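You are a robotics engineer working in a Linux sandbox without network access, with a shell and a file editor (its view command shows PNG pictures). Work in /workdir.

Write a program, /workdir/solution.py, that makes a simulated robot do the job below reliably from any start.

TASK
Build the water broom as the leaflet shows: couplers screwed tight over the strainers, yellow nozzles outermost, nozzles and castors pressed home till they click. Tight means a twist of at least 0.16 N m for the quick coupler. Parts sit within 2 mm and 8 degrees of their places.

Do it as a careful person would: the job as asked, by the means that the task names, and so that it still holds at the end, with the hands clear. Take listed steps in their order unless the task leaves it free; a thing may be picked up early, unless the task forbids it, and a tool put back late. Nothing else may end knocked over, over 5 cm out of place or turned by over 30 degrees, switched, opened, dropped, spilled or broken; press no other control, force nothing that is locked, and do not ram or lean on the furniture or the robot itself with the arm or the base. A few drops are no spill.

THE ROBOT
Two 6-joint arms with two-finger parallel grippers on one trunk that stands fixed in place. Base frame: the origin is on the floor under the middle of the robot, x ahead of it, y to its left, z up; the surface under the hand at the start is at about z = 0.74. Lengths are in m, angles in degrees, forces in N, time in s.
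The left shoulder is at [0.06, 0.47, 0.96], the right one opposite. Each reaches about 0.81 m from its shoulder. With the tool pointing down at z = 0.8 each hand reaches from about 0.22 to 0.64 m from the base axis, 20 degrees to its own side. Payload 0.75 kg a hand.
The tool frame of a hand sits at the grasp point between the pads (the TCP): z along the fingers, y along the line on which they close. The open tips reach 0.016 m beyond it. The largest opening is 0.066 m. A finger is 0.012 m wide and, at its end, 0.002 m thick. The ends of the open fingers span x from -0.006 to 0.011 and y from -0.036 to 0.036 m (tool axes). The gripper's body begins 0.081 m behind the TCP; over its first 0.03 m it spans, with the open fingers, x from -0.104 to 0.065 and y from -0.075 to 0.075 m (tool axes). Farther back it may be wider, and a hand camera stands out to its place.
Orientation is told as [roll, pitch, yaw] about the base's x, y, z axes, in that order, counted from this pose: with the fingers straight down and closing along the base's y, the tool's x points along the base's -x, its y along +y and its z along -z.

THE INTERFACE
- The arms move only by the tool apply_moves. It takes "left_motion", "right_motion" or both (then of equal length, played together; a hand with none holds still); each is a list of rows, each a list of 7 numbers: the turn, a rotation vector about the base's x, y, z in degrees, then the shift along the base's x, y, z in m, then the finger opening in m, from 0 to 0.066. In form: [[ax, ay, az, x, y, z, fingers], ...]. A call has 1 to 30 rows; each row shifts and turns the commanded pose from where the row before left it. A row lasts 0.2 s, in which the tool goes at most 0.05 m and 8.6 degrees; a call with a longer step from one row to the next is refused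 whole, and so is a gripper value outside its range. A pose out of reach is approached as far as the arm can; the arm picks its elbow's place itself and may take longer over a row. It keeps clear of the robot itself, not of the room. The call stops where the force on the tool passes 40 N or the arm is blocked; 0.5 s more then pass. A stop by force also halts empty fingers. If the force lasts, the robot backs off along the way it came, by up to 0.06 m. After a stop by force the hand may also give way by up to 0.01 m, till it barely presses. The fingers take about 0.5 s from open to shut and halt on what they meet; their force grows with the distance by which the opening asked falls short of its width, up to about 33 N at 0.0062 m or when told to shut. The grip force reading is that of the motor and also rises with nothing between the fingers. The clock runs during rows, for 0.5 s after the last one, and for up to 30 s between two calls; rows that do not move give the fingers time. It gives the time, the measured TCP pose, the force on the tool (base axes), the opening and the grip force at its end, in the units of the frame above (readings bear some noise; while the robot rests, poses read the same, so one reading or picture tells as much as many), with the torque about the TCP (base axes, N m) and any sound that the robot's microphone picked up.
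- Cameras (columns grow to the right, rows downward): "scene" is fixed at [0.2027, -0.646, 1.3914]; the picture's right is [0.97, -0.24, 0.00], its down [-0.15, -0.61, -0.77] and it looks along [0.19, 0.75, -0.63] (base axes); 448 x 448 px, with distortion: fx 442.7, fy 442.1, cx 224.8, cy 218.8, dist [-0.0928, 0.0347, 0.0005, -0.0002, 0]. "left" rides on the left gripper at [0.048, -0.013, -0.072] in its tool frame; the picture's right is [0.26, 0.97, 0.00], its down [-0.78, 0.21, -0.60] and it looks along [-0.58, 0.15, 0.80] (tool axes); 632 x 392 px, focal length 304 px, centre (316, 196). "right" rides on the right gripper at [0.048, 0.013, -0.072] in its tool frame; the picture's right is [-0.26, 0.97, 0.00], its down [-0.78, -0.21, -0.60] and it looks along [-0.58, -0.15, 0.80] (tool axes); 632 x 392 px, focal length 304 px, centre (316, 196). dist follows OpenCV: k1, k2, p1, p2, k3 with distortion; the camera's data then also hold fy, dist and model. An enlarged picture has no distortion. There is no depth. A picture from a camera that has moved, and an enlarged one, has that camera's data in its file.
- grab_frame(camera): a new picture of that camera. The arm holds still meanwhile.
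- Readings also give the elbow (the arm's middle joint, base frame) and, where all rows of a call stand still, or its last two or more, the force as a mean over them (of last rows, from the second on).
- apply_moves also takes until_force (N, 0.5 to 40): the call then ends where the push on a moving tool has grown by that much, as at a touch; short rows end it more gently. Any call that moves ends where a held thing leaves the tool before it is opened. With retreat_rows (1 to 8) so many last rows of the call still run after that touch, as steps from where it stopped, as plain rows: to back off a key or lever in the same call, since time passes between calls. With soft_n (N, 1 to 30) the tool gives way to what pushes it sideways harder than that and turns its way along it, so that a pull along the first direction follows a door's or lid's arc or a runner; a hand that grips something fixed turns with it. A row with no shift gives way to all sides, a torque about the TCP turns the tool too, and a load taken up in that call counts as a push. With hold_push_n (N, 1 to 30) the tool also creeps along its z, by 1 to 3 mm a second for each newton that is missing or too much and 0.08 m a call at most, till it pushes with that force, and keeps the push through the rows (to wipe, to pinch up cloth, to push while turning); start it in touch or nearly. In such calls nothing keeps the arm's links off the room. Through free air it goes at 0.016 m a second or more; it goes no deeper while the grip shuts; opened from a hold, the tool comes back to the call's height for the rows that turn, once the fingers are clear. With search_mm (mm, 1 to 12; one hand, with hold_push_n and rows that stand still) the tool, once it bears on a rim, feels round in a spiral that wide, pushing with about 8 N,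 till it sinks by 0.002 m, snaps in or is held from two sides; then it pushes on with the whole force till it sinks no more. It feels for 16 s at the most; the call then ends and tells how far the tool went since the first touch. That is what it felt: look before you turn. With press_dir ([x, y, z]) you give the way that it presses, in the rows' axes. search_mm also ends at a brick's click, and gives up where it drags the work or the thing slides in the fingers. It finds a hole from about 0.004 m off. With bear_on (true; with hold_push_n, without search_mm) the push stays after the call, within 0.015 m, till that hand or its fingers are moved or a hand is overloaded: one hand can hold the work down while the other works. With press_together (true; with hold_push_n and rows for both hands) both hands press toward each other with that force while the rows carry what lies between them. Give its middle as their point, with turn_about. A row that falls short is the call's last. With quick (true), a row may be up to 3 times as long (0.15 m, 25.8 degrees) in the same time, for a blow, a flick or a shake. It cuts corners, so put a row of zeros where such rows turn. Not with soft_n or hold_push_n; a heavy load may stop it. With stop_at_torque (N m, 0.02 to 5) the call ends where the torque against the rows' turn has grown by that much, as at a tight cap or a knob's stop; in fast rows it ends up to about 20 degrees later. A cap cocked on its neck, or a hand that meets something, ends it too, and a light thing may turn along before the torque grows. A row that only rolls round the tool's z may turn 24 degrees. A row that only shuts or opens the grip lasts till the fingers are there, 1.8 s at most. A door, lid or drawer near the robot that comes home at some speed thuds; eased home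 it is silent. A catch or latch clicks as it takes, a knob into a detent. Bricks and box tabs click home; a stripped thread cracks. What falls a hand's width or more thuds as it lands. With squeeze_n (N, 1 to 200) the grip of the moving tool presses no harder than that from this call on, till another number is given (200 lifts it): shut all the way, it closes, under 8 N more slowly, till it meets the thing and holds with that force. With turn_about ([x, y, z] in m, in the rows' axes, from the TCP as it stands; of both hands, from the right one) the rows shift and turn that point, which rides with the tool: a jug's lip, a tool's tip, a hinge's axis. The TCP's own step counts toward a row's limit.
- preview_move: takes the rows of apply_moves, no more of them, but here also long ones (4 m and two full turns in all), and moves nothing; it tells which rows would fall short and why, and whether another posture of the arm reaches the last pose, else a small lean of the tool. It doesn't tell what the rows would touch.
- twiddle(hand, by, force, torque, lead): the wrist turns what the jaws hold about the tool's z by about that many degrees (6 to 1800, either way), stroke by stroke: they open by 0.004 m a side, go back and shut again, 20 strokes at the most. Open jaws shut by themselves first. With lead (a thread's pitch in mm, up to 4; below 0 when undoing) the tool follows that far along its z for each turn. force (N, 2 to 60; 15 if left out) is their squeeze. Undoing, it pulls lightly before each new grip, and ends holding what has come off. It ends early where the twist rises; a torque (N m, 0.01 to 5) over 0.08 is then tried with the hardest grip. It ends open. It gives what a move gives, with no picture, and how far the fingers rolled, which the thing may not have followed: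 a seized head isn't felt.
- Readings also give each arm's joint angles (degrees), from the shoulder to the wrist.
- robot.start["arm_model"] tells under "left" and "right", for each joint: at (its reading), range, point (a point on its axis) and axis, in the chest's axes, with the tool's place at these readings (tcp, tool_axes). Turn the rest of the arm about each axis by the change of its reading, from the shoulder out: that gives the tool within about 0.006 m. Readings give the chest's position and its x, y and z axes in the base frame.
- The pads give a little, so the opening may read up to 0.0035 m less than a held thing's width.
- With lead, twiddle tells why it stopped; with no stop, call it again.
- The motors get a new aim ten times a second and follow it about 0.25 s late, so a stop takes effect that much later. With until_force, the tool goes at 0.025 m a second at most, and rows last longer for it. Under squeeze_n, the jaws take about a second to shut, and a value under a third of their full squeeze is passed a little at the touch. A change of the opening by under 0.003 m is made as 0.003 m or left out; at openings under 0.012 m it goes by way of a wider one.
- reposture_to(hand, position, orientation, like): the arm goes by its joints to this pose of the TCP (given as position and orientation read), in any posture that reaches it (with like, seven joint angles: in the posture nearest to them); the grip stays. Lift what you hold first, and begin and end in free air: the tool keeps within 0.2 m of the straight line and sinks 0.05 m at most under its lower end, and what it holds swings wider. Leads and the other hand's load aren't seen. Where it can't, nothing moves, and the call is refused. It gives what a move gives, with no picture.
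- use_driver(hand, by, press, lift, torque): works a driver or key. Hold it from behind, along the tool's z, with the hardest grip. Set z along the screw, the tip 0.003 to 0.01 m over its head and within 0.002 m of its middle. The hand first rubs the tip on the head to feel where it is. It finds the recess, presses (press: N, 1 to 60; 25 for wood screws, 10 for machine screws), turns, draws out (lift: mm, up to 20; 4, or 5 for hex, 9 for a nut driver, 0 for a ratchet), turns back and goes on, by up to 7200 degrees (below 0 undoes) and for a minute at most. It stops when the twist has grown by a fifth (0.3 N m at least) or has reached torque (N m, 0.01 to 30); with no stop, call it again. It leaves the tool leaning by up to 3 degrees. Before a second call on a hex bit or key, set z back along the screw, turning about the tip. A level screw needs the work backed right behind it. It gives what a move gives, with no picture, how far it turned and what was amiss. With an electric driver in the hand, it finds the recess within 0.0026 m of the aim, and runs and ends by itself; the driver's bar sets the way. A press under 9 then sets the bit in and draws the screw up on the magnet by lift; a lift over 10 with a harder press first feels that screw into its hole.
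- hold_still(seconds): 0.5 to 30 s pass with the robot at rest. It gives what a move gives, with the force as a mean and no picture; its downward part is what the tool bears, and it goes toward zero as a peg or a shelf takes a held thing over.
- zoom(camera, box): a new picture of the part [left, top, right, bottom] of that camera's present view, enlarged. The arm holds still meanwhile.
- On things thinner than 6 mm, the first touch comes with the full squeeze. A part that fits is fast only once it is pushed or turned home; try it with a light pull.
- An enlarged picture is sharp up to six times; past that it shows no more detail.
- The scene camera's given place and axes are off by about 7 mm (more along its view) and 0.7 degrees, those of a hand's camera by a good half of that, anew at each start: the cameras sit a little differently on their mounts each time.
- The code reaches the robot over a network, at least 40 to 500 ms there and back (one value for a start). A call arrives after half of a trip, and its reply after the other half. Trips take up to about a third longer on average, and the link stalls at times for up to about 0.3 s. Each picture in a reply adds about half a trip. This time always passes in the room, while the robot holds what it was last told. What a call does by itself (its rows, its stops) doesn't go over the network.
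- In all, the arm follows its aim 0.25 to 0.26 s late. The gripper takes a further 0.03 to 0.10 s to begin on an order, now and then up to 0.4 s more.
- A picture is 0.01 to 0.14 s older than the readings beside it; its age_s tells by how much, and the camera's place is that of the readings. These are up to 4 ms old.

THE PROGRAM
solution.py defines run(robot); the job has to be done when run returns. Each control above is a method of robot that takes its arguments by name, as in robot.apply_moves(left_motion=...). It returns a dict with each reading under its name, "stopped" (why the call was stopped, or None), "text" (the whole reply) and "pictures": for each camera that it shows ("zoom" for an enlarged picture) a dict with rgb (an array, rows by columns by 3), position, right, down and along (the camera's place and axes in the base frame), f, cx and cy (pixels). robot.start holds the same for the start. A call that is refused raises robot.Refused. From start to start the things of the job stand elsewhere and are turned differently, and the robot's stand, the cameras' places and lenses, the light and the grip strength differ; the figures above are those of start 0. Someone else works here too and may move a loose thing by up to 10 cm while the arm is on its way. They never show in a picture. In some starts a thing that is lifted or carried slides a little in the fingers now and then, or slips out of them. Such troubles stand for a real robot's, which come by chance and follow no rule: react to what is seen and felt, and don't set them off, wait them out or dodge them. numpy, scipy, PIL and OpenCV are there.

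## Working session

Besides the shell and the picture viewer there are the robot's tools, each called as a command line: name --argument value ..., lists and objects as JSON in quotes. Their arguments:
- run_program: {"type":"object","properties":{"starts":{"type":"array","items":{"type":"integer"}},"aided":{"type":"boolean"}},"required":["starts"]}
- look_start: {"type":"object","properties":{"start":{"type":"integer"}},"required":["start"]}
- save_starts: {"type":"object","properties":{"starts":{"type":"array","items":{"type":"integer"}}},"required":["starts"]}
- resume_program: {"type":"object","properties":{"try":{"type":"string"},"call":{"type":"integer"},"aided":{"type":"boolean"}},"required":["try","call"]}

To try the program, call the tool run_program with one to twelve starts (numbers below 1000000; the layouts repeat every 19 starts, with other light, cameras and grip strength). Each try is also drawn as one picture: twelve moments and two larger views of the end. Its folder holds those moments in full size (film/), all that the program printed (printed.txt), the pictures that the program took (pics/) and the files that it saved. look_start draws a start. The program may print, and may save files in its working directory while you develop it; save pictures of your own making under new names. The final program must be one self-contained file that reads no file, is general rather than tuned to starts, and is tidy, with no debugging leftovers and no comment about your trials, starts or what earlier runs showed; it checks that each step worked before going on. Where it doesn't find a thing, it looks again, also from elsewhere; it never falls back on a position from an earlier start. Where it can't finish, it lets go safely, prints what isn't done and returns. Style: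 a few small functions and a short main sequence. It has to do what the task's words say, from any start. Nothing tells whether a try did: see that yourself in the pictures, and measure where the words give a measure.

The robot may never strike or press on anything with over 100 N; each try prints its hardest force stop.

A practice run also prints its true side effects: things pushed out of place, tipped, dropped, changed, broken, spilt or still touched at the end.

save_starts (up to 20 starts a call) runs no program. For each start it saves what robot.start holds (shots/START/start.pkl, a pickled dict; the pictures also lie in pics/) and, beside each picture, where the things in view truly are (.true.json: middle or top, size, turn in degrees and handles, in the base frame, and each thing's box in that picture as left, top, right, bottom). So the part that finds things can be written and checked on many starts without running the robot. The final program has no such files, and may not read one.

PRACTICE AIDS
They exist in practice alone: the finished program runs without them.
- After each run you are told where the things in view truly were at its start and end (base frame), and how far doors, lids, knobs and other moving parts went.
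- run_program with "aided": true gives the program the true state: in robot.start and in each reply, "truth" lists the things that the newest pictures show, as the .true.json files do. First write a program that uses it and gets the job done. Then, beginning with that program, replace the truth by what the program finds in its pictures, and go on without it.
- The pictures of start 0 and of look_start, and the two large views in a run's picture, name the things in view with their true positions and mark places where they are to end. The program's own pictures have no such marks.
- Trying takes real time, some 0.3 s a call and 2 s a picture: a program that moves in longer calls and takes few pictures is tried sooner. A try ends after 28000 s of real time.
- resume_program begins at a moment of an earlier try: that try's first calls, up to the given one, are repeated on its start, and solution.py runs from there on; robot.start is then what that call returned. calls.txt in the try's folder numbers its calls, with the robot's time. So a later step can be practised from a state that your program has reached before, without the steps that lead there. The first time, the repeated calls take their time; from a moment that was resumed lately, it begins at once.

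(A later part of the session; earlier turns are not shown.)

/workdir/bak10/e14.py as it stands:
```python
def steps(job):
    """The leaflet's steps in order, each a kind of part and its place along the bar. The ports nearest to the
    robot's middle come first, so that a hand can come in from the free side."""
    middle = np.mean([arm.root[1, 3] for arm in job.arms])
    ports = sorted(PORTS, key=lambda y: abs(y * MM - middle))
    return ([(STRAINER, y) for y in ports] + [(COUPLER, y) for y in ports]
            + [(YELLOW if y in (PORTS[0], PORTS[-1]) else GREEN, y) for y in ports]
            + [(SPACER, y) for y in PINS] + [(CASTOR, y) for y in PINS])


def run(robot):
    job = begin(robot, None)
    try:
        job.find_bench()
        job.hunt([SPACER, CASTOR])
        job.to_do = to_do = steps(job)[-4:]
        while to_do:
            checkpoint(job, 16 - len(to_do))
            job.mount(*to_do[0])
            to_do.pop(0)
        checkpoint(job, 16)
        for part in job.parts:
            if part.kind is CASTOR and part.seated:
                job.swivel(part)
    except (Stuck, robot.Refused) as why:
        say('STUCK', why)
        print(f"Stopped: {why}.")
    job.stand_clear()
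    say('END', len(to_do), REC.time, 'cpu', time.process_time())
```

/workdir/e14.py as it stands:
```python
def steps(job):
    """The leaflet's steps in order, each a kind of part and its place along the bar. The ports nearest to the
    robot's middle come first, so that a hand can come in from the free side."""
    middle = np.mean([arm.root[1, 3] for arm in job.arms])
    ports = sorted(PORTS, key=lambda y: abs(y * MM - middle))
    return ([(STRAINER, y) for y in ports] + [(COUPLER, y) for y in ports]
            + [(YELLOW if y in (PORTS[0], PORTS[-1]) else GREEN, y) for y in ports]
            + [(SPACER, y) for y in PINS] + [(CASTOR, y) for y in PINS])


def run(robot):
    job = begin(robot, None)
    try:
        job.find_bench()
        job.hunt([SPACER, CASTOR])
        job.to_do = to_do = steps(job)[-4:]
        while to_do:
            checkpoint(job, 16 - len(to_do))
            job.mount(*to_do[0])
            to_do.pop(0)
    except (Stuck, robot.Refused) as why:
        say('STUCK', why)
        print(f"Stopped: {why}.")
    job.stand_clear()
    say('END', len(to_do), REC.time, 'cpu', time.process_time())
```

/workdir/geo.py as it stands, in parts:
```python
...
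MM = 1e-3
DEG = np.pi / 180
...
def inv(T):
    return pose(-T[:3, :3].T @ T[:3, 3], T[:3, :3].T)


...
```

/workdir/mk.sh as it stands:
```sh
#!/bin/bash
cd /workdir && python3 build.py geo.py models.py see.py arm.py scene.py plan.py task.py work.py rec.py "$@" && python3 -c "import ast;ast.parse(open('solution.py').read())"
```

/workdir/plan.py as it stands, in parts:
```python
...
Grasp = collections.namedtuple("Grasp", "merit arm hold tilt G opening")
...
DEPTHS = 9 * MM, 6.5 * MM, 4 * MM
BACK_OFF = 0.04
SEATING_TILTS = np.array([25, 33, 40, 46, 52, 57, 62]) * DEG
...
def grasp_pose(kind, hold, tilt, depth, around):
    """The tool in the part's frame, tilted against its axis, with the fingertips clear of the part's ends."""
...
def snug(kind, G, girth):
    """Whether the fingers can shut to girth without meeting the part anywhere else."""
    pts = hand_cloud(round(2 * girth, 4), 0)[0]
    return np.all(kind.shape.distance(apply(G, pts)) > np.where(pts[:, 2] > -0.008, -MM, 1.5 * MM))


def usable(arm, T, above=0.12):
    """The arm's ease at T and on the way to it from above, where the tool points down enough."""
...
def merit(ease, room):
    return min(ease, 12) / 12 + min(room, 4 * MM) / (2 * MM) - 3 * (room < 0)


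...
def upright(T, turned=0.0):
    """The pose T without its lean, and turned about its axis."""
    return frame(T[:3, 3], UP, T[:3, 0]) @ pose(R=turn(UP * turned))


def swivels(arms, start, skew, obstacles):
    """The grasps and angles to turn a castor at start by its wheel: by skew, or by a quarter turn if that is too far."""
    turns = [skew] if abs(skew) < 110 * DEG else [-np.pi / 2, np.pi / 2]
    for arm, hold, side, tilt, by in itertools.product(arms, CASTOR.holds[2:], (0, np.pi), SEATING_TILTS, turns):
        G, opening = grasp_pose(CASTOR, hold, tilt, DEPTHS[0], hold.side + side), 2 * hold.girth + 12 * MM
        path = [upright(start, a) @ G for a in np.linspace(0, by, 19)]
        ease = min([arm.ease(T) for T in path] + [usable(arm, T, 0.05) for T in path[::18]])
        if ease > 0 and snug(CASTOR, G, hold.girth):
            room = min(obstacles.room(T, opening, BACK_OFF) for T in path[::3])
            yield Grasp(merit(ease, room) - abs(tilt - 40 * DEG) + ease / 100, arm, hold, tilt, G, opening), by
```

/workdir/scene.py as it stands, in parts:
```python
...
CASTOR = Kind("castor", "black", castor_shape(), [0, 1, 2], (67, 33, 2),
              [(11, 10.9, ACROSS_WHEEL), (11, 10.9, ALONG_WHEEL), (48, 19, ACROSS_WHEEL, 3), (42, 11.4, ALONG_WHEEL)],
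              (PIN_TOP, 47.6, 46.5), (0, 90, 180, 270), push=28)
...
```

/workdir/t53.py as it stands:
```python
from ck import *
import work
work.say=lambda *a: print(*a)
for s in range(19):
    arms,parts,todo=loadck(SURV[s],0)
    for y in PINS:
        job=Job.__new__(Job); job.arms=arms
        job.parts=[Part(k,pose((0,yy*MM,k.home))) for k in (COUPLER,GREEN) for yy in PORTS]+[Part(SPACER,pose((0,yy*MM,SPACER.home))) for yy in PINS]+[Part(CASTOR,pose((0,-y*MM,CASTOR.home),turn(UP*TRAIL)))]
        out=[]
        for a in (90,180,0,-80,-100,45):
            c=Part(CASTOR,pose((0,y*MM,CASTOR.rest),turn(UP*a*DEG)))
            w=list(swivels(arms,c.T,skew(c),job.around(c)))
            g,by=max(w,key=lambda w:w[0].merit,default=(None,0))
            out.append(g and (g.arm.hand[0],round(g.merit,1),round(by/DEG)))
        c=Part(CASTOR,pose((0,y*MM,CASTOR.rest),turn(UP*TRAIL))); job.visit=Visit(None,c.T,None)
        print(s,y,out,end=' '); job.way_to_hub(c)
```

```bash
cd /workdir && python3 - <<'E'
def sub(f,a,b):
    s=open(f).read(); assert s.count(a)==1,(f,a,s.count(a)); open(f,'w').write(s.replace(a,b))
sub('plan.py','''    """The grasps and angles to turn a castor at start by its wheel: by skew, or by a quarter turn if that is too far."""
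    turns = [skew] if abs(skew) < 110 * DEG else [-np.pi / 2, np.pi / 2]
    for arm, hold, side, tilt, by in itertools.product(arms, CASTOR.holds[2:], (0, np.pi), SEATING_TILTS, turns):
''','''    """The grasps and angles to turn a castor at start by its wheel: by skew, or by a part of that."""
    ways = [skew] if abs(skew) < 110 * DEG else np.sign([skew] if abs(skew) < 160 * DEG else [-1, 1]) * np.pi / 2
    for arm, hold, side, tilt, way, share in itertools.product(arms, CASTOR.holds[2:], (0, np.pi), SEATING_TILTS, ways, (1, 0.5)):
        by = way * share
''')
sub('plan.py','yield Grasp(merit(ease, room) - abs(tilt - 40 * DEG) + ease / 100, arm','yield Grasp(merit(ease, room) - abs(tilt - 40 * DEG) + ease / 100 + 4 * share, arm')
E
export OMP_NUM_THREADS=1 OPENBLAS_NUM_THREADS=1; sed -i 's/for s in range(19)/for s in (1,5,6,8,15)/; s/(90,180,0,-80,-100,45)/(90,180,0,-80,135,45,60,-135,20)/; s/round(g.merit,1)/float(round(g.merit,1))/' t53.py; python3 t53.py; ./mk.sh e14.py
```

```text
1 -150 [('r', 7.1, 90), ('r', 7.1, 90), ('r', 7.1, -90), ('r', 7.2, -10), ('r', 5.1, 45), ('r', 5.1, -45), ('r', 5.1, -45), ('r', 7.1, 45), None] hub right 62 3.0 [ 0.9  0.1 -0.5]
1 150 [('l', 7.0, -90), ('l', 7.0, 90), ('l', 7.0, -90), ('l', 7.3, -10), ('l', 7.0, 90), ('l', 7.0, -90), ('l', 7.0, -90), ('l', 7.0, 45), ('l', 7.0, -110)] hub left 62 3.0 [ 0.9 -0.1 -0.5]
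5 -150 [('r', 6.5, 90), ('r', 6.5, 90), ('r', 6.3, -90), ('r', 6.7, -10), ('r', 4.5, 45), ('r', 4.5, -45), ('r', 5.1, -45), ('r', 6.5, 45), None] hub right 62 3.0 [ 0.8  0.3 -0.5]
5 150 [('l', 7.0, -90), ('l', 7.0, 90), ('l', 7.0, -90), ('l', 7.3, -10), ('l', 7.0, 90), ('l', 7.0, -90), ('l', 7.0, -90), ('l', 7.0, 45), ('l', 7.0, -110)] hub left 62 3.0 [ 0.9  0.1 -0.5]
6 -150 [('r', 6.3, 90), ('r', 6.2, 90), ('r', 5.9, -90), ('r', 7.2, -10), ('r', 4.4, 45), ('r', 5.2, -45), ('r', 5.2, -45), ('r', 6.3, 45), None] hub right 62 3.0 [ 0.9  0.1 -0.5]
6 150 [('l', 7.0, 90), ('l', 7.0, 90), ('l', 7.0, -90), ('l', 7.2, -10), ('l', 6.7, 90), ('l', 6.7, -90), ('l', 5.1, -45), ('l', 7.1, 45), ('l', 7.0, -110)] hub left 62 3.0 [ 0.9 -0.1 -0.5]
8 -150 [('r', 6.2, -90), ('r', 6.2, 90), ('r', 6.0, -90), ('r', 6.5, -10), ('r', 4.3, 45), ('r', 4.4, -45), ('r', 5.1, -45), ('r', 6.2, 45), None] hub right 62 2.91 [ 0.8  0.3 -0.5]
8 150 [('l', 7.0, -90), ('l', 7.0, 90), ('l', 7.0, -90), ('l', 7.3, -10), ('l', 7.0, 90), ('l', 7.0, -90), ('l', 7.0, -90), ('l', 7.0, 45), ('l', 7.0, -110)] hub left 62 3.0 [ 0.9  0.1 -0.5]
15 -150 [('r', 7.0, 90), ('r', 7.0, 90), ('r', 7.0, -90), ('r', 7.1, -10), ('r', 6.6, 90), ('r', 6.6, -90), ('r', 7.1, -90), ('r', 7.1, 45), ('r', 5.0, -55)] hub right 62 3.0 [ 0.8 -0.3 -0.5]
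15 150 [('l', 6.1, 90), ('l', 6.2, 90), ('l', 6.1, -90), ('l', 7.0, -10), ('l', 5.2, 45), ('l', 4.2, -45), ('l', 5.1, -45), ('l', 7.2, 45), ('l', 6.1, -110)] hub left 62 3.0 [ 0.8 -0.3 -0.5]
```

```bash
cd /workdir && python3 - <<'E'
def cut(f,a,b,new):
    s=open(f).read(); i=s.index(a); j=s.index(b,i) if b else len(s); open(f,'w').write(s[:i]+new+s[j:])
cut('plan.py','def swivels(',None,'''def swivels(arms, start, skew, obstacles):
    """The grasps and angles to turn a castor at start by its wheel: by skew, or by a part of that."""
    quarters = [-np.pi / 2, np.pi / 2] if abs(skew) > 160 * DEG else [np.sign(skew) * np.pi / 2]
    turns = [(skew, 4)] * int(abs(skew) < 110 * DEG) + [(by / k, 3.5 / k) for by in quarters for k in (1, 2, 4)
                                                       if abs(by / k) < abs(skew) - 15 * DEG]
    for arm, hold, side, tilt in itertools.product(arms, CASTOR.holds[2:], (0, np.pi), SEATING_TILTS):
        G, opening = grasp_pose(CASTOR, hold, tilt, DEPTHS[0], hold.side + side), 2 * hold.girth + 12 * MM
        for by, gain in turns if usable(arm, start @ G, 0.05) > 0 and snug(CASTOR, G, hold.girth) else ():
            path = [upright(start, a) @ G for a in np.linspace(0, by, 19)]
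            ease = min([arm.ease(T) for T in path] + [usable(arm, T, 0.05) for T in path[::18]])
            if ease > 0:
                room = min(obstacles.room(T, opening, BACK_OFF) for T in path[::3])
                yield Grasp(gain + merit(ease, room) - abs(tilt - 40 * DEG) + ease / 100, arm, hold, tilt, G, opening), by
''')
E
export OMP_NUM_THREADS=1 OPENBLAS_NUM_THREADS=1; sed -i 's/(90,180,0,-80,135,45,60,-135,20)/(90,180,0,-80,135,45,-135,20,10,160,170)/' t53.py; time python3 t53.py; ./mk.sh e14.py
```

```text
1 -150 [('r', 6.6, 90), ('r', 7.1, 90), ('r', 7.1, -90), ('r', 7.2, -10), ('r', 4.9, 45), ('r', 4.9, -45), ('r', 7.1, 45), ('r', 4.0, -22), ('r', 6.1, -100), ('r', 5.6, 90), ('r', 7.1, 100)] hub right 62 3.0 [ 0.9  0.1 -0.5]
1 150 [('l', 6.5, -90), ('l', 7.0, 90), ('l', 7.0, -90), ('l', 7.3, -10), ('l', 6.5, 90), ('l', 6.5, -90), ('l', 7.0, 45), ('l', 7.0, -110), ('l', 7.0, -100), ('l', 6.5, 90), ('l', 7.0, 100)] hub left 62 3.0 [ 0.9 -0.1 -0.5]
5 -150 [('r', 6.0, 90), ('r', 6.5, 90), ('r', 6.3, -90), ('r', 6.7, -10), ('r', 4.3, 45), ('r', 4.2, -45), ('r', 6.5, 45), ('r', 3.3, -22), None, ('r', 3.3, 22), ('r', 3.5, 45)] hub right 62 3.0 [ 0.8  0.3 -0.5]
5 150 [('l', 6.5, -90), ('l', 7.0, 90), ('l', 7.0, -90), ('l', 7.3, -10), ('l', 6.5, 90), ('l', 6.5, -90), ('l', 7.0, 45), ('l', 7.0, -110), ('l', 7.0, -100), ('l', 6.5, 90), ('l', 7.0, 100)] hub left 62 3.0 [ 0.9  0.1 -0.5]
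6 -150 [('r', 5.8, 90), ('r', 6.2, 90), ('r', 5.9, -90), ('r', 7.2, -10), ('r', 4.2, 45), ('r', 4.9, -45), ('r', 6.3, 45), ('r', 4.0, -22), ('r', 4.0, -22), ('r', 5.9, 90), ('r', 6.2, 100)] hub right 62 3.0 [ 0.9  0.1 -0.5]
6 150 [('l', 6.5, 90), ('l', 7.0, 90), ('l', 7.0, -90), ('l', 7.2, -10), ('l', 6.2, 90), ('l', 6.2, -90), ('l', 7.1, 45), ('l', 7.0, -110), ('l', 7.0, -100), ('l', 4.8, 45), ('l', 6.6, 100)] hub left 62 3.0 [ 0.9 -0.1 -0.5]
8 -150 [('r', 5.7, -90), ('r', 6.2, 90), ('r', 6.0, -90), ('r', 6.5, -10), ('r', 4.1, 45), ('r', 4.1, -45), ('r', 6.2, 45), ('r', 3.1, -22), None, ('r', 3.2, 22), None] hub right 62 2.91 [ 0.8  0.3 -0.5]
8 150 [('l', 6.5, -90), ('l', 7.0, 90), ('l', 7.0, -90), ('l', 7.3, -10), ('l', 6.5, 90), ('l', 6.5, -90), ('l', 7.0, 45), ('l', 7.0, -110), ('l', 7.0, -100), ('l', 6.5, 90), ('l', 7.0, 100)] hub left 62 3.0 [ 0.9  0.1 -0.5]
15 -150 [('r', 6.5, 90), ('r', 7.0, 90), ('r', 7.0, -90), ('r', 7.1, -10), ('r', 6.1, 90), ('r', 6.1, -90), ('r', 7.1, 45), ('r', 4.8, -45), ('r', 6.5, -100), ('r', 6.6, 90), ('r', 7.0, 100)] hub right 62 3.0 [ 0.8 -0.3 -0.5]
15 150 [('l', 5.6, 90), ('l', 6.2, 90), ('l', 6.1, -90), ('l', 7.0, -10), ('l', 4.9, 45), ('l', 4.0, -22), ('l', 7.2, 45), ('l', 6.1, -110), ('l', 6.1, -100), ('l', 4.0, 22), ('l', 3.8, 22)] hub left 62 3.0 [ 0.8 -0.3 -0.5]
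real	0m25.323s
user	0m23.767s
sys	0m0.549s
```

```bash
cd /workdir && python3 - <<'E'
def cut(f,a,b,new):
    s=open(f).read(); i=s.index(a); j=s.index(b,i) if b else len(s); open(f,'w').write(s[:i]+new+s[j:])
cut('plan.py','def swivels(',None,'''def swivels(arms, start, skew, obstacles):
    """The grasps and angles to turn a castor at start by its wheel: by skew, or by a part of that. The fingers may
    come a little askew, as the wheel turns into them."""
    quarters = [-np.pi / 2, np.pi / 2] if abs(skew) > 160 * DEG else [np.sign(skew) * np.pi / 2]
    turns = [(skew, 4)] * int(abs(skew) < 110 * DEG) + [(by / k, 3.5 / k) for by in quarters for k in (1, 2, 4)
                                                       if abs(by / k) < abs(skew) - 15 * DEG]
    for arm, hold, side, tilt, askew in itertools.product(arms, CASTOR.holds[2:], (0, np.pi), SEATING_TILTS, (0, -0.2, 0.2)):
        G, opening = grasp_pose(CASTOR, hold, tilt, DEPTHS[0], hold.side + side), 2 * hold.girth + 12 * MM
        for by, gain in turns if usable(arm, upright(start, askew) @ G, 0.05) > 0 and snug(CASTOR, G, hold.girth) else ():
            path = [upright(start, a) @ G for a in np.linspace(askew, by, 19)]
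            ease = min([arm.ease(T) for T in path] + [usable(arm, path[-1], 0.05)])
            if ease > 0:
                worth = gain + merit(ease, min(obstacles.room(T, opening, BACK_OFF) for T in path[::3])) - 5 * abs(askew)
                yield Grasp(worth - abs(tilt - 40 * DEG), arm, hold, tilt, inv(start) @ path[0], opening), by - askew
''')
E
export OMP_NUM_THREADS=1 OPENBLAS_NUM_THREADS=1; time python3 t53.py; ./mk.sh e14.py
```

```text
1 -150 [('r', 6.5, 90), ('r', 7.0, 90), ('r', 7.0, -90), ('r', 7.0, -10), ('r', 4.8, 45), ('r', 4.8, -45), ('r', 7.0, 45), ('r', 5.4, -99), ('r', 6.1, -100), ('r', 5.5, 90), ('r', 7.0, 100)] hub right 62 3.0 [ 0.9  0.1 -0.5]
1 150 [('l', 6.4, -90), ('l', 6.9, 90), ('l', 6.9, -90), ('l', 7.0, -10), ('l', 6.4, 90), ('l', 6.4, -90), ('l', 6.9, 45), ('l', 6.9, -110), ('l', 6.9, -100), ('l', 6.4, 90), ('l', 6.9, 100)] hub left 62 3.0 [ 0.9 -0.1 -0.5]
5 -150 [('r', 6.0, 90), ('r', 6.4, 90), ('r', 6.4, -90), ('r', 6.6, -10), ('r', 4.3, 45), ('r', 4.3, -45), ('r', 6.4, 45), ('r', 3.2, -22), ('r', 5.5, -89), ('r', 3.2, 22), ('r', 5.4, 89)] hub right 62 3.0 [ 0.8  0.3 -0.5]
5 150 [('l', 6.4, -90), ('l', 6.9, 90), ('l', 6.9, -90), ('l', 7.0, -10), ('l', 6.4, 90), ('l', 6.4, -90), ('l', 6.9, 45), ('l', 6.9, -110), ('l', 6.9, -100), ('l', 6.4, 90), ('l', 6.9, 100)] hub left 62 3.0 [ 0.9  0.1 -0.5]
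6 -150 [('r', 5.8, 90), ('r', 6.1, 90), ('r', 6.1, -90), ('r', 7.0, -10), ('r', 4.1, 45), ('r', 4.8, -45), ('r', 6.2, 45), ('r', 3.9, -45), ('r', 5.3, -89), ('r', 6.0, 90), ('r', 6.1, 100)] hub right 62 3.0 [ 0.9  0.1 -0.5]
6 150 [('l', 6.4, -90), ('l', 6.9, 90), ('l', 6.9, -90), ('l', 7.0, -10), ('l', 6.1, 90), ('l', 6.1, -90), ('l', 6.9, 45), ('l', 6.9, -110), ('l', 6.9, -100), ('l', 5.2, 79), ('l', 6.7, 100)] hub left 62 3.0 [ 0.9 -0.1 -0.5]
8 -150 [('r', 5.8, -90), ('r', 6.2, 90), ('r', 6.1, -90), ('r', 6.5, -10), ('r', 4.0, 45), ('r', 4.1, -45), ('r', 6.2, 45), ('r', 3.1, -22), ('r', 5.3, -89), ('r', 3.1, 22), ('r', 5.2, 89)] hub right 62 2.91 [ 0.8  0.3 -0.5]
8 150 [('l', 6.4, -90), ('l', 6.7, 90), ('l', 6.7, -90), ('l', 7.0, -10), ('l', 6.2, 90), ('l', 6.2, -90), ('l', 6.7, 45), ('l', 6.7, -110), ('l', 6.7, -100), ('l', 6.2, 90), ('l', 6.7, 100)] hub left 62 3.0 [ 0.9  0.1 -0.5]
15 -150 [('r', 6.4, 90), ('r', 6.9, 90), ('r', 6.9, -90), ('r', 7.0, -10), ('r', 6.2, 90), ('r', 6.0, -90), ('r', 7.0, 45), ('r', 5.6, -99), ('r', 6.6, -100), ('r', 6.4, 90), ('r', 6.9, 100)] hub right 62 3.0 [ 0.8 -0.3 -0.5]
15 150 [('l', 5.7, 90), ('l', 6.4, 90), ('l', 6.1, -90), ('l', 6.9, -10), ('l', 4.8, 45), ('l', 3.9, -45), ('l', 7.0, 45), ('l', 6.1, -110), ('l', 6.1, -100), ('l', 3.9, 22), ('l', 5.5, 89)] hub left 62 3.0 [ 0.8 -0.3 -0.5]
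real	1m5.466s
user	1m2.947s
sys	0m1.318s
```

run_program --starts '[5,8,15,6]'

```text
start 5: the program ran to its end; ended at 468 s after 243 calls; force stops 0; side effects: none; picture: runs/042_start5/film.png
truly, at the start (base frame, m): jet strainer middle [0.474, 0.006, 0.75], turned 1.0 degrees; jet strainer middle [0.47, 0.072, 0.75], turned 62.0 degrees; jet strainer middle [0.492, 0.288, 0.75], turned 36.0 degrees; jet strainer middle [0.547, -0.091, 0.75], turned 5.0 degrees; height spacer middle [0.42, 0.332, 0.764], turned -19.0 degrees; height spacer middle [0.406, 0.241, 0.764], turned -9.0 degrees; quick coupler middle [0.341, 0.269, 0.753], turned -43.0 degrees; quick coupler middle [0.469, 0.424, 0.753], turned -95.0 degrees; quick coupler middle [0.394, -0.023, 0.77], turned 136.0 degrees; quick coupler middle [0.43, 0.136, 0.753], turned -149.0 degrees; yellow nozzle middle [0.283, 0.333, 0.75], turned 126.0 degrees; green nozzle middle [0.491, 0.225, 0.75], turned 28.0 degrees; green nozzle middle [0.307, -0.023, 0.75], turned -143.0 degrees; yellow nozzle middle [0.301, 0.083, 0.75], turned -108.0 degrees; swivel castor middle [0.502, 0.352, 0.752], turned -86.0 degrees; swivel castor middle [0.302, 0.032, 0.752], turned 24.0 degrees
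truly, at the end (base frame, m): jet strainer middle [0.474, 0.006, 0.75], turned 1.0 degrees; jet strainer middle [0.47, 0.072, 0.75], turned 62.0 degrees; jet strainer middle [0.492, 0.288, 0.75], turned 36.0 degrees; jet strainer middle [0.547, -0.091, 0.75], turned 5.0 degrees; height spacer middle [0.55, 0.295, 0.781], turned -8.0 degrees; height spacer middle [0.55, -0.005, 0.781], turned -71.0 degrees; quick coupler middle [0.341, 0.269, 0.753], turned -43.0 degrees; quick coupler middle [0.469, 0.424, 0.753], turned -95.0 degrees; quick coupler middle [0.394, -0.023, 0.77], turned 136.0 degrees; quick coupler middle [0.43, 0.136, 0.753], turned -149.0 degrees; yellow nozzle middle [0.283, 0.333, 0.75], turned 126.0 degrees; green nozzle middle [0.491, 0.225, 0.75], turned 28.0 degrees; green nozzle middle [0.307, -0.023, 0.75], turned -143.0 degrees; yellow nozzle middle [0.301, 0.083, 0.75], turned -108.0 degrees; swivel castor middle [0.549, 0.292, 0.822], turned -89.0 degrees; swivel castor middle [0.55, -0.008, 0.822], turned -86.0 degrees

start 8: the program ran to its end; ended at 498 s after 243 calls; force stops 0; side effects: none; picture: runs/042_start8/film.png
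truly, at the start (base frame, m): jet strainer middle [0.329, 0.091, 0.75], turned -51.0 degrees; jet strainer middle [0.586, 0.382, 0.75], turned 49.0 degrees; jet strainer middle [0.484, 0.146, 0.75], turned 102.0 degrees; jet strainer middle [0.536, 0.366, 0.75], turned 145.0 degrees; height spacer middle [0.436, 0.429, 0.747], turned 43.0 degrees; height spacer middle [0.306, 0.244, 0.747], turned 16.0 degrees; quick coupler middle [0.482, 0.278, 0.753], turned 9.0 degrees; quick coupler middle [0.294, 0.026, 0.753], turned -178.0 degrees; quick coupler middle [0.319, 0.172, 0.753], turned -149.0 degrees; quick coupler middle [0.349, -0.061, 0.753], turned -101.0 degrees; yellow nozzle middle [0.481, -0.006, 0.75], turned -28.0 degrees; green nozzle middle [0.477, 0.341, 0.75], turned 55.0 degrees; green nozzle middle [0.356, 0.034, 0.75], turned -54.0 degrees; yellow nozzle middle [0.286, -0.036, 0.75], turned 31.0 degrees; swivel castor middle [0.414, 0.124, 0.763], turned 160.0 degrees; swivel castor middle [0.384, 0.188, 0.769], turned 131.0 degrees
truly, at the end (base frame, m): jet strainer middle [0.329, 0.091, 0.75], turned -51.0 degrees; jet strainer middle [0.586, 0.382, 0.75], turned 49.0 degrees; jet strainer middle [0.484, 0.146, 0.75], turned 102.0 degrees; jet strainer middle [0.536, 0.366, 0.75], turned 145.0 degrees; height spacer middle [0.55, -0.005, 0.781], turned -59.0 degrees; height spacer middle [0.55, 0.296, 0.781], turned 129.0 degrees; quick coupler middle [0.482, 0.278, 0.753], turned 9.0 degrees; quick coupler middle [0.294, 0.026, 0.753], turned -178.0 degrees; quick coupler middle [0.319, 0.172, 0.753], turned -149.0 degrees; quick coupler middle [0.349, -0.061, 0.753], turned -101.0 degrees; yellow nozzle middle [0.481, -0.006,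 0.75], turned -28.0 degrees; green nozzle middle [0.477, 0.341, 0.75], turned 55.0 degrees; green nozzle middle [0.356, 0.034, 0.75], turned -54.0 degrees; yellow nozzle middle [0.286, -0.036, 0.75], turned 31.0 degrees; swivel castor middle [0.55, 0.293, 0.822], turned -93.0 degrees; swivel castor middle [0.55, -0.007, 0.821], turned -90.0 degrees

start 15: the program ran to its end; ended at 487 s after 246 calls; force stops 0; side effects: none; picture: runs/042_start15/film.png
truly, at the start (base frame, m): jet strainer middle [0.359, -0.025, 0.75], turned 50.0 degrees; jet strainer middle [0.321, -0.095, 0.75], turned -86.0 degrees; jet strainer middle [0.353, 0.024, 0.75], turned 104.0 degrees; jet strainer middle [0.46, -0.332, 0.75], turned 178.0 degrees; height spacer middle [0.544, -0.228, 0.747], turned -59.0 degrees; height spacer middle [0.382, -0.3, 0.747], turned -139.0 degrees; quick coupler middle [0.395, 0.107, 0.753], turned -130.0 degrees; quick coupler middle [0.423, 0.184, 0.753], turned 98.0 degrees; quick coupler middle [0.368, -0.087, 0.753], turned 88.0 degrees; quick coupler middle [0.457, -0.054, 0.753], turned -117.0 degrees; yellow nozzle middle [0.472, 0.214, 0.75], turned -62.0 degrees; green nozzle middle [0.544, 0.075, 0.75], turned 22.0 degrees; green nozzle middle [0.323, -0.184, 0.75], turned -65.0 degrees; yellow nozzle middle [0.379, -0.154, 0.75], turned 48.0 degrees; swivel castor middle [0.469, 0.094, 0.769], turned 42.0 degrees; swivel castor middle [0.454, -0.183, 0.769], turned 34.0 degrees
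truly, at the end (base frame, m): jet strainer middle [0.359, -0.025, 0.75], turned 50.0 degrees; jet strainer middle [0.321, -0.095, 0.75], turned -86.0 degrees; jet strainer middle [0.308, 0.065, 0.75], turned 104.0 degrees; jet strainer middle [0.46, -0.332, 0.75], turned 178.0 degrees; height spacer middle [0.601, 0.095, 0.781], turned -80.0 degrees; height spacer middle [0.601, -0.205, 0.781], turned 161.0 degrees; quick coupler middle [0.398, 0.107, 0.753], turned -36.0 degrees; quick coupler middle [0.423, 0.184, 0.753], turned 98.0 degrees; quick coupler middle [0.368, -0.087, 0.753], turned 88.0 degrees; quick coupler middle [0.457, -0.054, 0.753], turned -117.0 degrees; yellow nozzle middle [0.472, 0.214, 0.75], turned -62.0 degrees; green nozzle middle [0.544, 0.075, 0.75], turned 22.0 degrees; green nozzle middle [0.323, -0.184, 0.75], turned -65.0 degrees; yellow nozzle middle [0.379, -0.154, 0.75], turned 48.0 degrees; swivel castor middle [0.6, 0.092, 0.822], turned -95.0 degrees; swivel castor middle [0.6, -0.208, 0.822], turned -97.0 degrees

start 6: the program ran to its end; ended at 406 s after 220 calls; force stops 0; side effects: none; picture: runs/042_start6/film.png
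truly, at the start (base frame, m): jet strainer middle [0.333, 0.038, 0.75], turned -27.0 degrees; jet strainer middle [0.544, -0.022, 0.75], turned 126.0 degrees; jet strainer middle [0.553, -0.169, 0.75], turned 155.0 degrees; jet strainer middle [0.344, 0.14, 0.75], turned -40.0 degrees; height spacer middle [0.385, 0.082, 0.747], turned 28.0 degrees; height spacer middle [0.496, 0.128, 0.764], turned 138.0 degrees; quick coupler middle [0.343, 0.23, 0.753], turned 144.0 degrees; quick coupler middle [0.398, 0.137, 0.753], turned -81.0 degrees; quick coupler middle [0.532, 0.043, 0.753], turned 51.0 degrees; quick coupler middle [0.463, 0.034, 0.753], turned -43.0 degrees; yellow nozzle middle [0.353, -0.025, 0.75], turned 35.0 degrees; green nozzle middle [0.615, 0.36, 0.75], turned -34.0 degrees; green nozzle middle [0.598, -0.201, 0.75], turned -171.0 degrees; yellow nozzle middle [0.547, 0.129, 0.75], turned -122.0 degrees; swivel castor middle [0.535, 0.21, 0.758], turned -54.0 degrees; swivel castor middle [0.397, -0.217, 0.752], turned 86.0 degrees
truly, at the end (base frame, m): jet strainer middle [0.333, 0.038, 0.75], turned -27.0 degrees; jet strainer middle [0.544, -0.022, 0.75], turned 126.0 degrees; jet strainer middle [0.553, -0.169, 0.75], turned 155.0 degrees; jet strainer middle [0.344, 0.14, 0.75], turned -40.0 degrees; height spacer middle [0.6, -0.104, 0.781], turned -14.0 degrees; height spacer middle [0.6, 0.196, 0.781], turned 102.0 degrees; quick coupler middle [0.343, 0.23, 0.753], turned 144.0 degrees; quick coupler middle [0.398, 0.137, 0.753], turned -81.0 degrees; quick coupler middle [0.532, 0.043, 0.753], turned 51.0 degrees; quick coupler middle [0.463, 0.034, 0.753], turned -43.0 degrees; yellow nozzle middle [0.353, -0.025, 0.75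], turned 35.0 degrees; green nozzle middle [0.615, 0.36, 0.75], turned -34.0 degrees; green nozzle middle [0.598, -0.201, 0.75], turned -171.0 degrees; yellow nozzle middle [0.547, 0.129, 0.75], turned -122.0 degrees; swivel castor middle [0.6, 0.193, 0.822], turned -90.0 degrees; swivel castor middle [0.6, -0.107, 0.822], turned -89.0 degrees
```

```bash
cd /workdir; for s in 15 5 8 6; do echo == $s; grep -E 'click|hub|MISHAP|heard|look castor|push' runs/042_start$s/say.txt | grep -v 'push [2468] \|push 1[024] ' | cut -c1-165; done
```

```text
== 15
[82 163]   look castor 1.06 [-0.5 -0.2  0.1 -0.4 -0.4 -0.8] at [-167.5 -102.3   29.8] [ 5.6 -8.3 -0.3] bench True 0.75 215 1 [ 0.4 -0.1 -0.1 -0.3  0.9  1.5]
[103 209]   look castor 1.15 [-0.1  1.6  0.2 -0.4 -0.  -0.7] at [   0.2 -149.9   47.4] [ 0. -0. 10.] bench True 0.69 269 12 [ 0.3 -0.9 -0.7 -1.1  0.3 -0.2]
[103 209] click False -178.7
[106 217]   look castor 1.05 [ 0.  -0.5  0.1 -0.2  0.1  0.4] at [   0.  -149.8   47.8] [-0. -0. 10.] bench True 0.79 415 1 [ 0.3 -0.6 -0.2 -1.5 -0.  -0. ]
[117 236]   look castor 1.05 [-0.5  0.7 88.5 -1.  -1.2  0.8] at [  -1.  -151.    48.6] [ 0.1  0.1 10. ] bench True 0.67 832 12 [-0.6  0.6  0.2  1.2 -0.5  1.4]
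[117 236] click False 92.8
[120 246]   look castor 0.95 [ 0.6 -1.2  0.1  0.1  0.5  0.1] at [  -0.8 -150.4   48.7] [-0.2 -0.  10. ] bench True 0.69 401 12 [ 0.3 -0.6 -0.2 -1.7 -0.5  0.4]
[129 261]   look castor 0.91 [-1.   1.1 92.6  0.3 -0.6 -0.8] at [  -0.5 -151.1   47.8] [ 0.1  0.1 10. ] bench True 0.65 878 12 [-0.4  0.7  0.2  1.4 -0.6 -0.3]
[129 261] click False 0.1
[129 261] hub right 62 3.0 [ 0.8 -0.3 -0.5]
[133 274]   look castor 1.07 [ 0.5 -0.7  0.   0.3  0.5  0.1] at [  -0.2 -150.6   47.9] [-0.1 -0.  10. ] bench True 0.79 406 1 [ 0.1 -0.8  0.3 -0.4 -0.8 -0.4]
[143 293]    TEXT heard: snap
[147 297]   look castor 1.16 [ 1.   0.7 -5.  -0.9  0.6 -0.2] at [  -1.1 -149.9   47.7] [ 0.  -0.2 10. ] bench True 0.72 572 2 [ 1.2  1.2  2.  -2.6 -1.1  1.7]
[147 297] click True 5.1
[151 310]   look castor 0.83 [-0.1  1.3  0.1  0.6 -1.3  1.7] at [-155.1  171.1   32. ] [ 6.6 -7.5 -0.5] bench True 0.87 534 1 [0.2 1.6 0.4 0.9 0.6 3.9]
[167 338]   look castor 0.99 [-1.2  1.8  0.3  0.1 -2.6  0.3] at [-263.5  101.3   13.7] [ 8.6  5.  -0.4] bench True 0.82 200 1 [-0.2  0.4 -0.  -0.2  0.5  0.2]
[186 369]   look castor 1.14 [ 0.4  0.1  0.3 -0.2 -0.1 -0.2] at [  0.6 150.   48.1] [-0.3 -0.  10. ] bench True 0.69 288 12 [ 0.3 -0.   0.1 -0.3 -1.  -0.9]
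[186 369] click False 179.6
[189 379]   look castor 0.89 [-0.5  0.9 -1.3 -0.4  0.3  0.4] at [  0.2 150.3  48.5] [-0.1  0.1 10. ] bench True 0.72 830 1 [-0.1 -1.1  0.5 -1.9  0.3 -0.1]
[201 398]   look castor 1.01 [-0.7  0.3 88.  -1.7  0.3 -0.2] at [ -1.6 150.6  48.4] [-0.1  0.  10. ] bench False 0.5 500 12 [ 0.6  0.3  0.4  1.  -1.8  0.3]
[201 398] click False 93.0
[204 407]   look castor 0.95 [-0.1  0.2  0.  -0.1  0.2  0.1] at [ -1.7 150.8  48.4] [-0.1  0.  10. ] bench True 0.73 968 1 [ 0.  -0.7  0.5 -1.5  0.6 -0.1]
[213 422]   look castor 1.03 [-0.2  0.5 82.3 -0.   0.6 -0.3] at [ -1.7 151.4  48.1] [-0.  0. 10.] bench False 0.55 395 12 [-0.6 -1.3  0.  -1.1 -0.2 -1.1]
[213 422] click False 10.7
[216 428]   look castor 1.03 [-0.  -0.3 -0.7 -0.5  0.1  0.3] at [ -2.2 151.5  48.4] [-0.1  0.  10. ] bench True 0.78 335 1 [-0.2 -1.1 -0.1 -2.4  0.7 -0.1]
[227 447]   look castor 1.06 [-0.1 -0.1 10.9  0.2 -0.5 -0.2] at [ -2.  151.   48.3] [-0.1  0.  10. ] bench False 0.54 430 12 [-0.6 -0.5 -0.1 -0.8  0.9 -0.2]
[227 447] click False 0.4
[227 447] hub left 62 3.0 [ 0.8 -0.3 -0.5]
[230 455]   look castor 1.13 [ 0.2  0.2 -1.3  0.3  0.3 -0.5] at [ -1.6 151.4  47.8] [-0.1 -0.  10. ] bench True 0.75 647 1 [-0.1 -0.3 -0.1 -0.6  0.4 -0.9]
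[241 475]    TEXT heard: snap
[245 479]   look castor 1.16 [ 0.2 -0.2 -3.  -0.2 -0.1 -0.1] at [ -1.8 151.3  47.7] [-0.1 -0.  10. ] bench True 0.71 719 1 [ 0.4  0.5  0.7 -1.4  0.5  0.9]
[245 479] click True 4.7
== 5
[38 76] MISHAP the spacer is no longer where it was
[87 173]   look castor 1.1 [ 0.   0.3 -0.2  2.1 -3.6 -0.6] at [-262.6  -87.7   12.9] [ 4.1 -9.1 -0.4] bench False 0.92 50 1 [-0.2  0.1  0.2 -1.1  0.  -0.1]
[109 218]   look castor 1.15 [-1.1  0.6 -0.1 -0.2 -0.  -0.7] at [   0.6 -150.2   47.6] [-0.3  0.  10. ] bench True 0.72 297 1 [-0.2 -0.4 -0.6 -0.2  0.4 -1.7]
[109 218] click False 177.1
[112 228]   look castor 0.98 [-0.4  1.3  0.  -1.  -1.2  0.4] at [  -0.4 -151.4   48. ] [-0.   0.1 10. ] bench True 0.78 667 1 [ 0.2 -1.  -0.8 -1.2  0.5  0.7]
[123 244]   look castor 1.05 [  0.8  -0.5 -88.6  -1.5   1.2   0.5] at [  -1.9 -150.2   48.5] [-0.  0. 10.] bench False 0.52 355 12 [ 0.2  0.   0.2  1.3 -1.4 -0.9]
[123 244] click False -94.3
[126 253]   look castor 1.05 [ 0.1  0.3  0.9 -0.6 -0.3 -0.4] at [  -2.5 -150.5   48.1] [ 0. -0. 10.] bench True 0.87 787 1 [-0.3 -0.2 -0.5 -1.3  0.4  1.2]
[138 272]   look castor 1.1 [ -0.4  -0.5 -83.3   0.6  -0.1   0.9] at [  -1.9 -150.6   49. ] [-0.   0.1 10. ] bench False 0.5 279 12 [-0.7 -1.3  1.4 -1.6 -0.  -1.9]
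[138 272] click False -11.8
[141 277]   look castor 1.04 [ 0.  0. -0.  0.  0.  0.] at [  -1.8 -150.6   49.1] [-0.   0.1 10. ] bench True 0.86 309 1 [-0.1 -0.3 -0.1 -1.4  0.3  0.8]
[153 296]   look castor 1.08 [  0.   -0.1 -13.   -0.1   0.3   0.1] at [  -2.  -150.3   49.2] [-0.   0.1 10. ] bench False 0.57 326 12 [-1.2  0.1 -0.3  1.   1.3  0.1]
[153 296] click False 1.2
[153 296] hub right 62 3.0 [ 0.8  0.3 -0.5]
[156 302]   look castor 1.13 [-0.2  0.2  0.9 -0.3 -0.1 -0.1] at [  -2.3 -150.4   49.1] [ 0.   0.1 10. ] bench True 0.82 599 1 [-0.5  0.4 -0.3 -1.2 -0.   0.5]
[167 321]   push 16 [-3.5 -3.7 19.5] [-0.3 -1.2  0.   1.4  0.9  0.1] None
[168 323]   push 18 [-2.2 -2.7 20.4] [-0.2 -1.4 -0.1  1.5  1.  -0. ] None
[169 324]    TEXT heard: snap
[169 324]   push 20 [-1.4 -1.7 20.6] [-0.6 -1.3 -0.3  1.4  0.8 -0.7] snap
[173 328]   look castor 1.14 [-0.1  1.2  3.6 -1.1  0.1 -0.2] at [  -3.4 -150.3   49. ] [ 0.2  0.1 10. ] bench True 0.75 677 1 [-0.2  1.2 -0.8 -0.4  0.6  1.9]
[173 328] click True -3.3
[178 345]   look castor 0.91 [ 0.2  1.  -0.1 -0.3  0.1 -2.3] at [-14.9 212.1  11.4] [-10.   -0.6  -0.2] bench True 0.72 823 1 [ 0.2 -0.1 -0.1  0.3  0.4 -0.6]
[197 375]   look castor 1.15 [-0.2  0.4 -0.9 -0.6 -0.3 -0. ] at [  0.4 150.1  48. ] [-0.2  0.1 10. ] bench True 0.7 225 12 [-0.1 -0.2 -0.4 -0.9  0.6 -0.9]
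[197 375] click False -179.1
[200 383]   look castor 1.06 [ 0.   0.3 -0.2 -0.8  0.   0.1] at [ -0.4 150.1  48.1] [-0.2  0.1 10. ] bench True 0.78 424 1 [-0.5 -1.3 -0.  -2.7  0.4 -0.2]
[211 399]   look castor 0.99 [  1.4   1.  -89.3  -0.1   0.6   0.8] at [ -0.5 150.7  48.9] [ 0.  -0.1 10. ] bench True 0.69 806 12 [0.7 1.1 0.1 2.4 0.3 1.5]
[211 399] click False -89.5
[214 410]   look castor 1.02 [-0.6 -0.8  0.3 -0.4 -0.5  0.2] at [ -0.9 150.1  49.1] [-0.1  0.  10. ] bench True 0.7 383 2 [-0.1 -0.4 -0.1 -0.6 -0.1  0.6]
[224 426]   look castor 0.93 [ -0.1   0.2 -87.8  -0.1   0.7  -0.7] at [ -1.1 150.9  48.4] [ 0.   0.1 10. ] bench True 0.65 875 12 [ 0.2  0.5  0.2  0.3  0.3 -0.5]
[224 426] click False -2.1
[224 426] hub left 62 3.0 [ 0.9  0.1 -0.5]
[228 439]   look castor 1.12 [-0.6 -0.1  0.9 -0.1 -0.4  0. ] at [ -1.2 150.5  48.4] [ 0.   0.2 10. ] bench True 0.88 379 1 [-1.  -0.  -0.2 -0.5  1.2  0.1]
[238 457]    TEXT heard: snap
[242 461]   look castor 1.15 [-0.3  0.3 -1.3 -1.7 -0.6 -0.4] at [ -2.8 149.9  48. ] [ 0.1  0.2 10. ] bench True 0.72 502 1 [-0.3  0.6 -0.3 -1.4  0.1  1.3]
[242 461] click True -1.7
== 8
[75 156]   look castor 1.13 [-0.4 -1.  -0.1  0.8 -4.2 -0.6] at [-189.1   18.3   29.8] [ 7.5  6.6 -0.3] bench True 0.73 289 1 [-0.3 -0.  -0.  -0.  -0.7  0.5]
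[94 188]   look castor 1.16 [-0.   0.2 -0.   0.7  0.1  0.6] at [   1.2 -149.6   47.7] [-0.3 -0.  10. ] bench True 0.7 395 1 [-0.3 -0.7  0.7 -0.6 -0.1 -0.1]
[94 188] click False -179.3
[98 202]   look castor 0.94 [-0.1  1.9 -0.7 -1.3 -1.2  0.6] at [  -0.1 -150.7   48.3] [ 0.1  0.  10. ] bench True 0.74 909 1 [ 0.1 -0.3 -0.4  0.2 -2.4 -0.8]
[109 221]   look castor 1.02 [ -1.    1.  -90.6  -0.5  -0.4  -1. ] at [  -0.7 -151.2   47.2] [ 0.2 -0.1 10. ] bench False 0.53 437 12 [ 0.9 -1.   0.5 -3.1 -0.3  1.4]
[109 221] click False -87.9
[112 230]   look castor 0.96 [-0.9 -0.7  1.6  0.5 -0.6 -0.1] at [  -0.2 -151.7   47.1] [ 0.1  0.1 10. ] bench True 0.82 787 1 [ 0.2  0.3 -0.2  0.1 -0.6 -1.3]
[124 251]   look castor 1.03 [ -1.5   0.9 -88.2  -1.6   0.6  -1.1] at [  -1.8 -151.1   46. ] [ 0.4 -0.  10. ] bench False 0.51 365 12 [ 1.2  0.2 -0.8  1.1 -0.7  1.3]
[124 251] click False -1.2
[124 251] hub right 62 2.95 [ 0.8  0.3 -0.5]
[127 259]   look castor 1.13 [ 0.4 -3.6  3.4  2.9  0.7  0.6] at [   1.1 -150.4   46.5] [-0.3 -0.1 10. ] bench True 0.7 591 12 [ 0.8 -2.   1.2  0.4 -0.3 -2.8]
[135 276]    TEXT heard: snap
[139 281]   look castor 1.13 [-0.1 -0.4  1.7  0.7  0.2 -0.1] at [   1.8 -150.2   46.5] [-0.3 -0.1 10. ] bench True 0.76 686 1 [-0.4  0.5 -0.3 -0.5  0.1  1.8]
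[139 281] click True -6.3
[142 287]   look castor 0.99 [-0.2  1.6 -1.1 -1.3 -0.2  0. ] at [   0.4 -150.3   46.5] [-0.  -0.1 10. ] bench True 0.82 315 1 [ 0.3 -1.3  0.5 -1.6 -1.  -0.1]
[146 297]    TEXT heard: pop
[150 304]    TEXT heard: snap
[152 304]   look castor 1.03 [ 0.3 -0.6 -3.8 -0.6  0.2  0.3] at [  -0.1 -150.1   46.8] [-0.2 -0.1 10. ] bench True 0.73 356 1 [ 0.2  0.4  1.4 -0.1 -1.3  0.8]
[152 304] click True -1.5
[156 318]   look castor 0.69 [-0.1 -0.2  0.   0.1 -0.4  0.2] at [-145.2  -48.5   40. ] [ 2.7  8.2 -5.1] bench True 0.9 455 1 [-0.6  0.6  0.1  0.1  0.3  0.4]
[173 359]   look castor 0.61 [ 2.7 -1.  -1.  -3.2  1.6  1.7] at [-221.8  168.6   14. ] [-5.2 -8.5 -0.4] bench True 0.92 183 1 [ 0.1 -0.2 -0.  -0.2  1.2  1.1]
[173 359] MISHAP the castor lies otherwise than it was seen
[176 366]   look castor 1.14 [ 0.   0.1 -0.   0.  -0.1  0.2] at [-222.   168.4   14.5] [-5.1 -8.6 -0.3] bench True 0.93 196 1 [ 0.  -0.1 -0.  -0.3  0.7  0.8]
[196 401]   look castor 1.16 [-0.5  1.2  0.  -0.9 -0.8  0. ] at [ -0.6 149.3  48.3] [-0.  -0.1 10. ] bench True 0.7 249 10 [ 0.5  0.3  0.5 -0.9 -1.5 -0. ]
[196 401] click False 178.0
[199 411]   look castor 0.99 [ 0.3  0.1 -2.1  0.1 -0.1  0.3] at [ -0.5 149.2  48.6] [ 0.  -0.1 10. ] bench True 0.76 641 1 [-0.1 -0.3 -0.5 -1.2 -0.5 -0.1]
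[209 428]   look castor 1.01 [ -0.2   0.1 -87.4  -1.2  -0.2  -0.7] at [ -1.7 149.1  47.9] [-0.1  0.  10. ] bench False 0.56 503 12 [ 0.8 -0.5  0.7  1.  -1.1 -1.1]
[209 428] click False -92.6
[212 436]   look castor 1.11 [ 0.3  0.4 -0.1 -0.3 -0.1 -0. ] at [ -2.  149.   47.8] [-0. -0. 10.] bench True 0.78 747 1 [-0.  -0.4 -0.5 -2.1 -0.5 -0.7]
[224 456]   look castor 1.0 [  0.1   0.  -95.3   0.1  -0.1  -0.4] at [ -2.  148.9  47.4] [-0.1 -0.  10. ] bench False 0.54 511 12 [ 0.4  1.2  0.4  3.3 -0.7  4. ]
[224 456] click False 2.9
[224 456] hub left 62 3.0 [ 0.9  0.  -0.5]
[227 464]   look castor 1.15 [ 0.1 -0.7  3.3  1.4  0.7  0.5] at [ -0.5 149.6  47.9] [-0.2 -0.  10. ] bench True 0.83 489 1 [ 0.2 -1.3  0.7  0.1 -1.  -1.2]
[238 486]    TEXT heard: snap
[238 486]   push 16 [-3.5  1.5 19.2] [ 0.2 -0.7  0.4  1.1 -0.7 -1.6] snap
[242 490]   look castor 1.15 [ 0.   0.6 -1.2 -0.9 -0.2 -0.2] at [ -1.5 149.4  47.7] [-0.1 -0.  10. ] bench True 0.86 466 1 [-0.1  1.   0.2 -2.1 -0.3  1.3]
[242 490] click True 0.8
== 6
[69 132]   look castor 1.08 [ 0.1 -0.1  0.1  1.7  0.3 -1.1] at [-234.9 -262.5   12.3] [10.  -0.7 -0.3] bench False 0.0 0 1 [-0. -0. -0.  0.  0.  0.]
[86 154]   look castor 1.17 [-0.4  0.1  1.4 -0.2  0.1 -0.6] at [   0.5 -149.7   47.5] [-0.2  0.  10. ] bench True 0.71 314 1 [-0.  -0.5  0.2 -0.5  0.1 -1.6]
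[86 154] click False 178.5
[89 163]   look castor 0.91 [-0.4  1.  -0.1 -0.6 -0.5  0.2] at [  -0.1 -150.2   47.7] [-0.   0.1 10. ] bench True 0.76 844 1 [ 0.1 -0.6 -0.2 -1.5  0.3 -0.2]
[101 180]   look castor 1.05 [  0.3  -0.  -92.   -1.   -0.1   0.4] at [  -1.1 -150.3   48.1] [ 0.1 -0.  10. ] bench False 0.62 471 12 [-0.  -0.2 -0.2 -0.   0.4 -0.4]
[101 180] click False -89.3
[104 189]   look castor 1.07 [-0.1 -0.3  0.4  0.2 -0.2  0. ] at [  -0.9 -150.4   48.1] [ 0.  0. 10.] bench True 0.84 776 1 [-0.4 -0.  -0.2 -0.6  1.1  0.3]
[114 205]   look castor 1.08 [ -0.6  -0.2 -88.7   0.1   0.    0.1] at [  -0.8 -150.4   48.2] [ 0.1  0.1 10. ] bench False 0.56 268 12 [ 0.6 -0.1  1.3 -0.8 -1.4  0.2]
[114 205] click False -1.0
[114 205] hub right 62 3.0 [ 0.9  0.1 -0.5]
[117 211]   look castor 1.16 [ 0.5 -0.8 -0.2 -0.1  0.4 -0. ] at [  -0.8 -150.    48.2] [-0.1 -0.  10. ] bench True 0.87 532 1 [ 0.1 -0.  -0.2 -0.9  0.1 -0.5]
[129 231]    TEXT heard: snap
[129 231]   push 16 [-1.3 -0.6 17.5] [-0.1 -0.3 -0.5  0.5  0.1 -1.8] snap
[133 235]   look castor 1.18 [ 0.5  1.1 -0.6 -1.4  0.3 -0.2] at [  -2.2 -149.8   48. ] [ 0.1 -0.1 10. ] bench True 0.87 498 1 [ 0.5  1.5 -0.3 -1.3 -0.1  2. ]
[133 235] click True -0.2
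[137 249]   look castor 1.03 [-0.9 -1.3 -0.1  0.9 -0.8 -2.2] at [-41.8 188.6   8.3] [-7.4 -6.2  2.5] bench True 0.69 752 12 [ 0.6 -0.7  0.2  1.4  0.3  0.3]
[157 294]   look castor 1.11 [ 0.6  1.4 -1.3  0.1 -0.1 -0.7] at [ -0.4 149.7  47.9] [-0.1 -0.  10. ] bench True 0.69 271 12 [-0.2 -0.1 -0.9 -0.3  0.3 -0.9]
[157 294] click False 179.4
[161 306]   look castor 0.93 [-0.3  0.7  0.5 -0.5  0.9  1.1] at [ -0.9 150.6  49. ] [-0.  0. 10.] bench True 0.75 949 1 [ 0.1  0.3  0.1  0.1 -1.1  1.5]
[173 323]   look castor 1.04 [-0.1  0.4 86.6  2.5 -2.5  0.6] at [  1.6 148.2  49.6] [ 0.  0. 10.] bench False 0.53 460 12 [-0.1 -0.7  0.5 -3.2 -0.6  0.7]
[173 323] click False 92.2
[176 332]   look castor 1.02 [ 1.1  0.2  0.  -0.2  1.  -0.1] at [  1.4 149.1  49.5] [ 0.1 -0.2 10. ] bench True 0.77 889 1 [ 0.7  0.6 -0.4  2.4 -3.8  1.9]
[188 350]   look castor 0.99 [ 0.8 -0.6 87.   0.1 -0.5 -0.5] at [  1.5 148.7  49. ] [ 0.2 -0.1 10. ] bench False 0.48 329 12 [-0.4  0.5  1.  -0.4  0.3  2. ]
[188 350] click False 5.2
[191 355]   look castor 0.99 [-0.1  0.5  0.6 -1.1 -0.3  0.3] at [  0.5 148.4  49.4] [ 0.3 -0.1 10. ] bench True 0.8 342 1 [ 0.6  0.7  0.   1.2 -2.6  1.7]
[202 371]   look castor 1.04 [-0.2  0.4  2.9 -0.9 -0.1  0.1] at [ -0.5 148.3  49.4] [ 0.3 -0.  10. ] bench True 0.75 351 1 [-0.3  0.4 -1.8 -0.   1.   0.3]
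[202 371] click False 1.7
[202 371] hub left 62 3.0 [ 0.9 -0.1 -0.5]
[205 377]   look castor 1.15 [-0.  -0.4  1.3 -0.7  0.2 -0.2] at [ -1.2 148.5  49.2] [ 0.3 -0.  10. ] bench True 0.69 524 12 [ 0.   1.1 -0.  -0.2 -1.1  2.2]
[215 395]    TEXT heard: snap
[215 395]   push 16 [-1.3  1.7 17.9] [-0.2 -0.5  0.3  0.3 -2.3 -0.8] snap
[219 399]   look castor 1.16 [ 0.  -0.   0.3 -0.2  0.1 -0. ] at [ -1.4 148.6  49.2] [ 0.3 -0.  10. ] bench True 0.77 501 1 [ 0.1  0.6  0.  -0.9  0.4  1.4]
[219 399] click True 0.1
```

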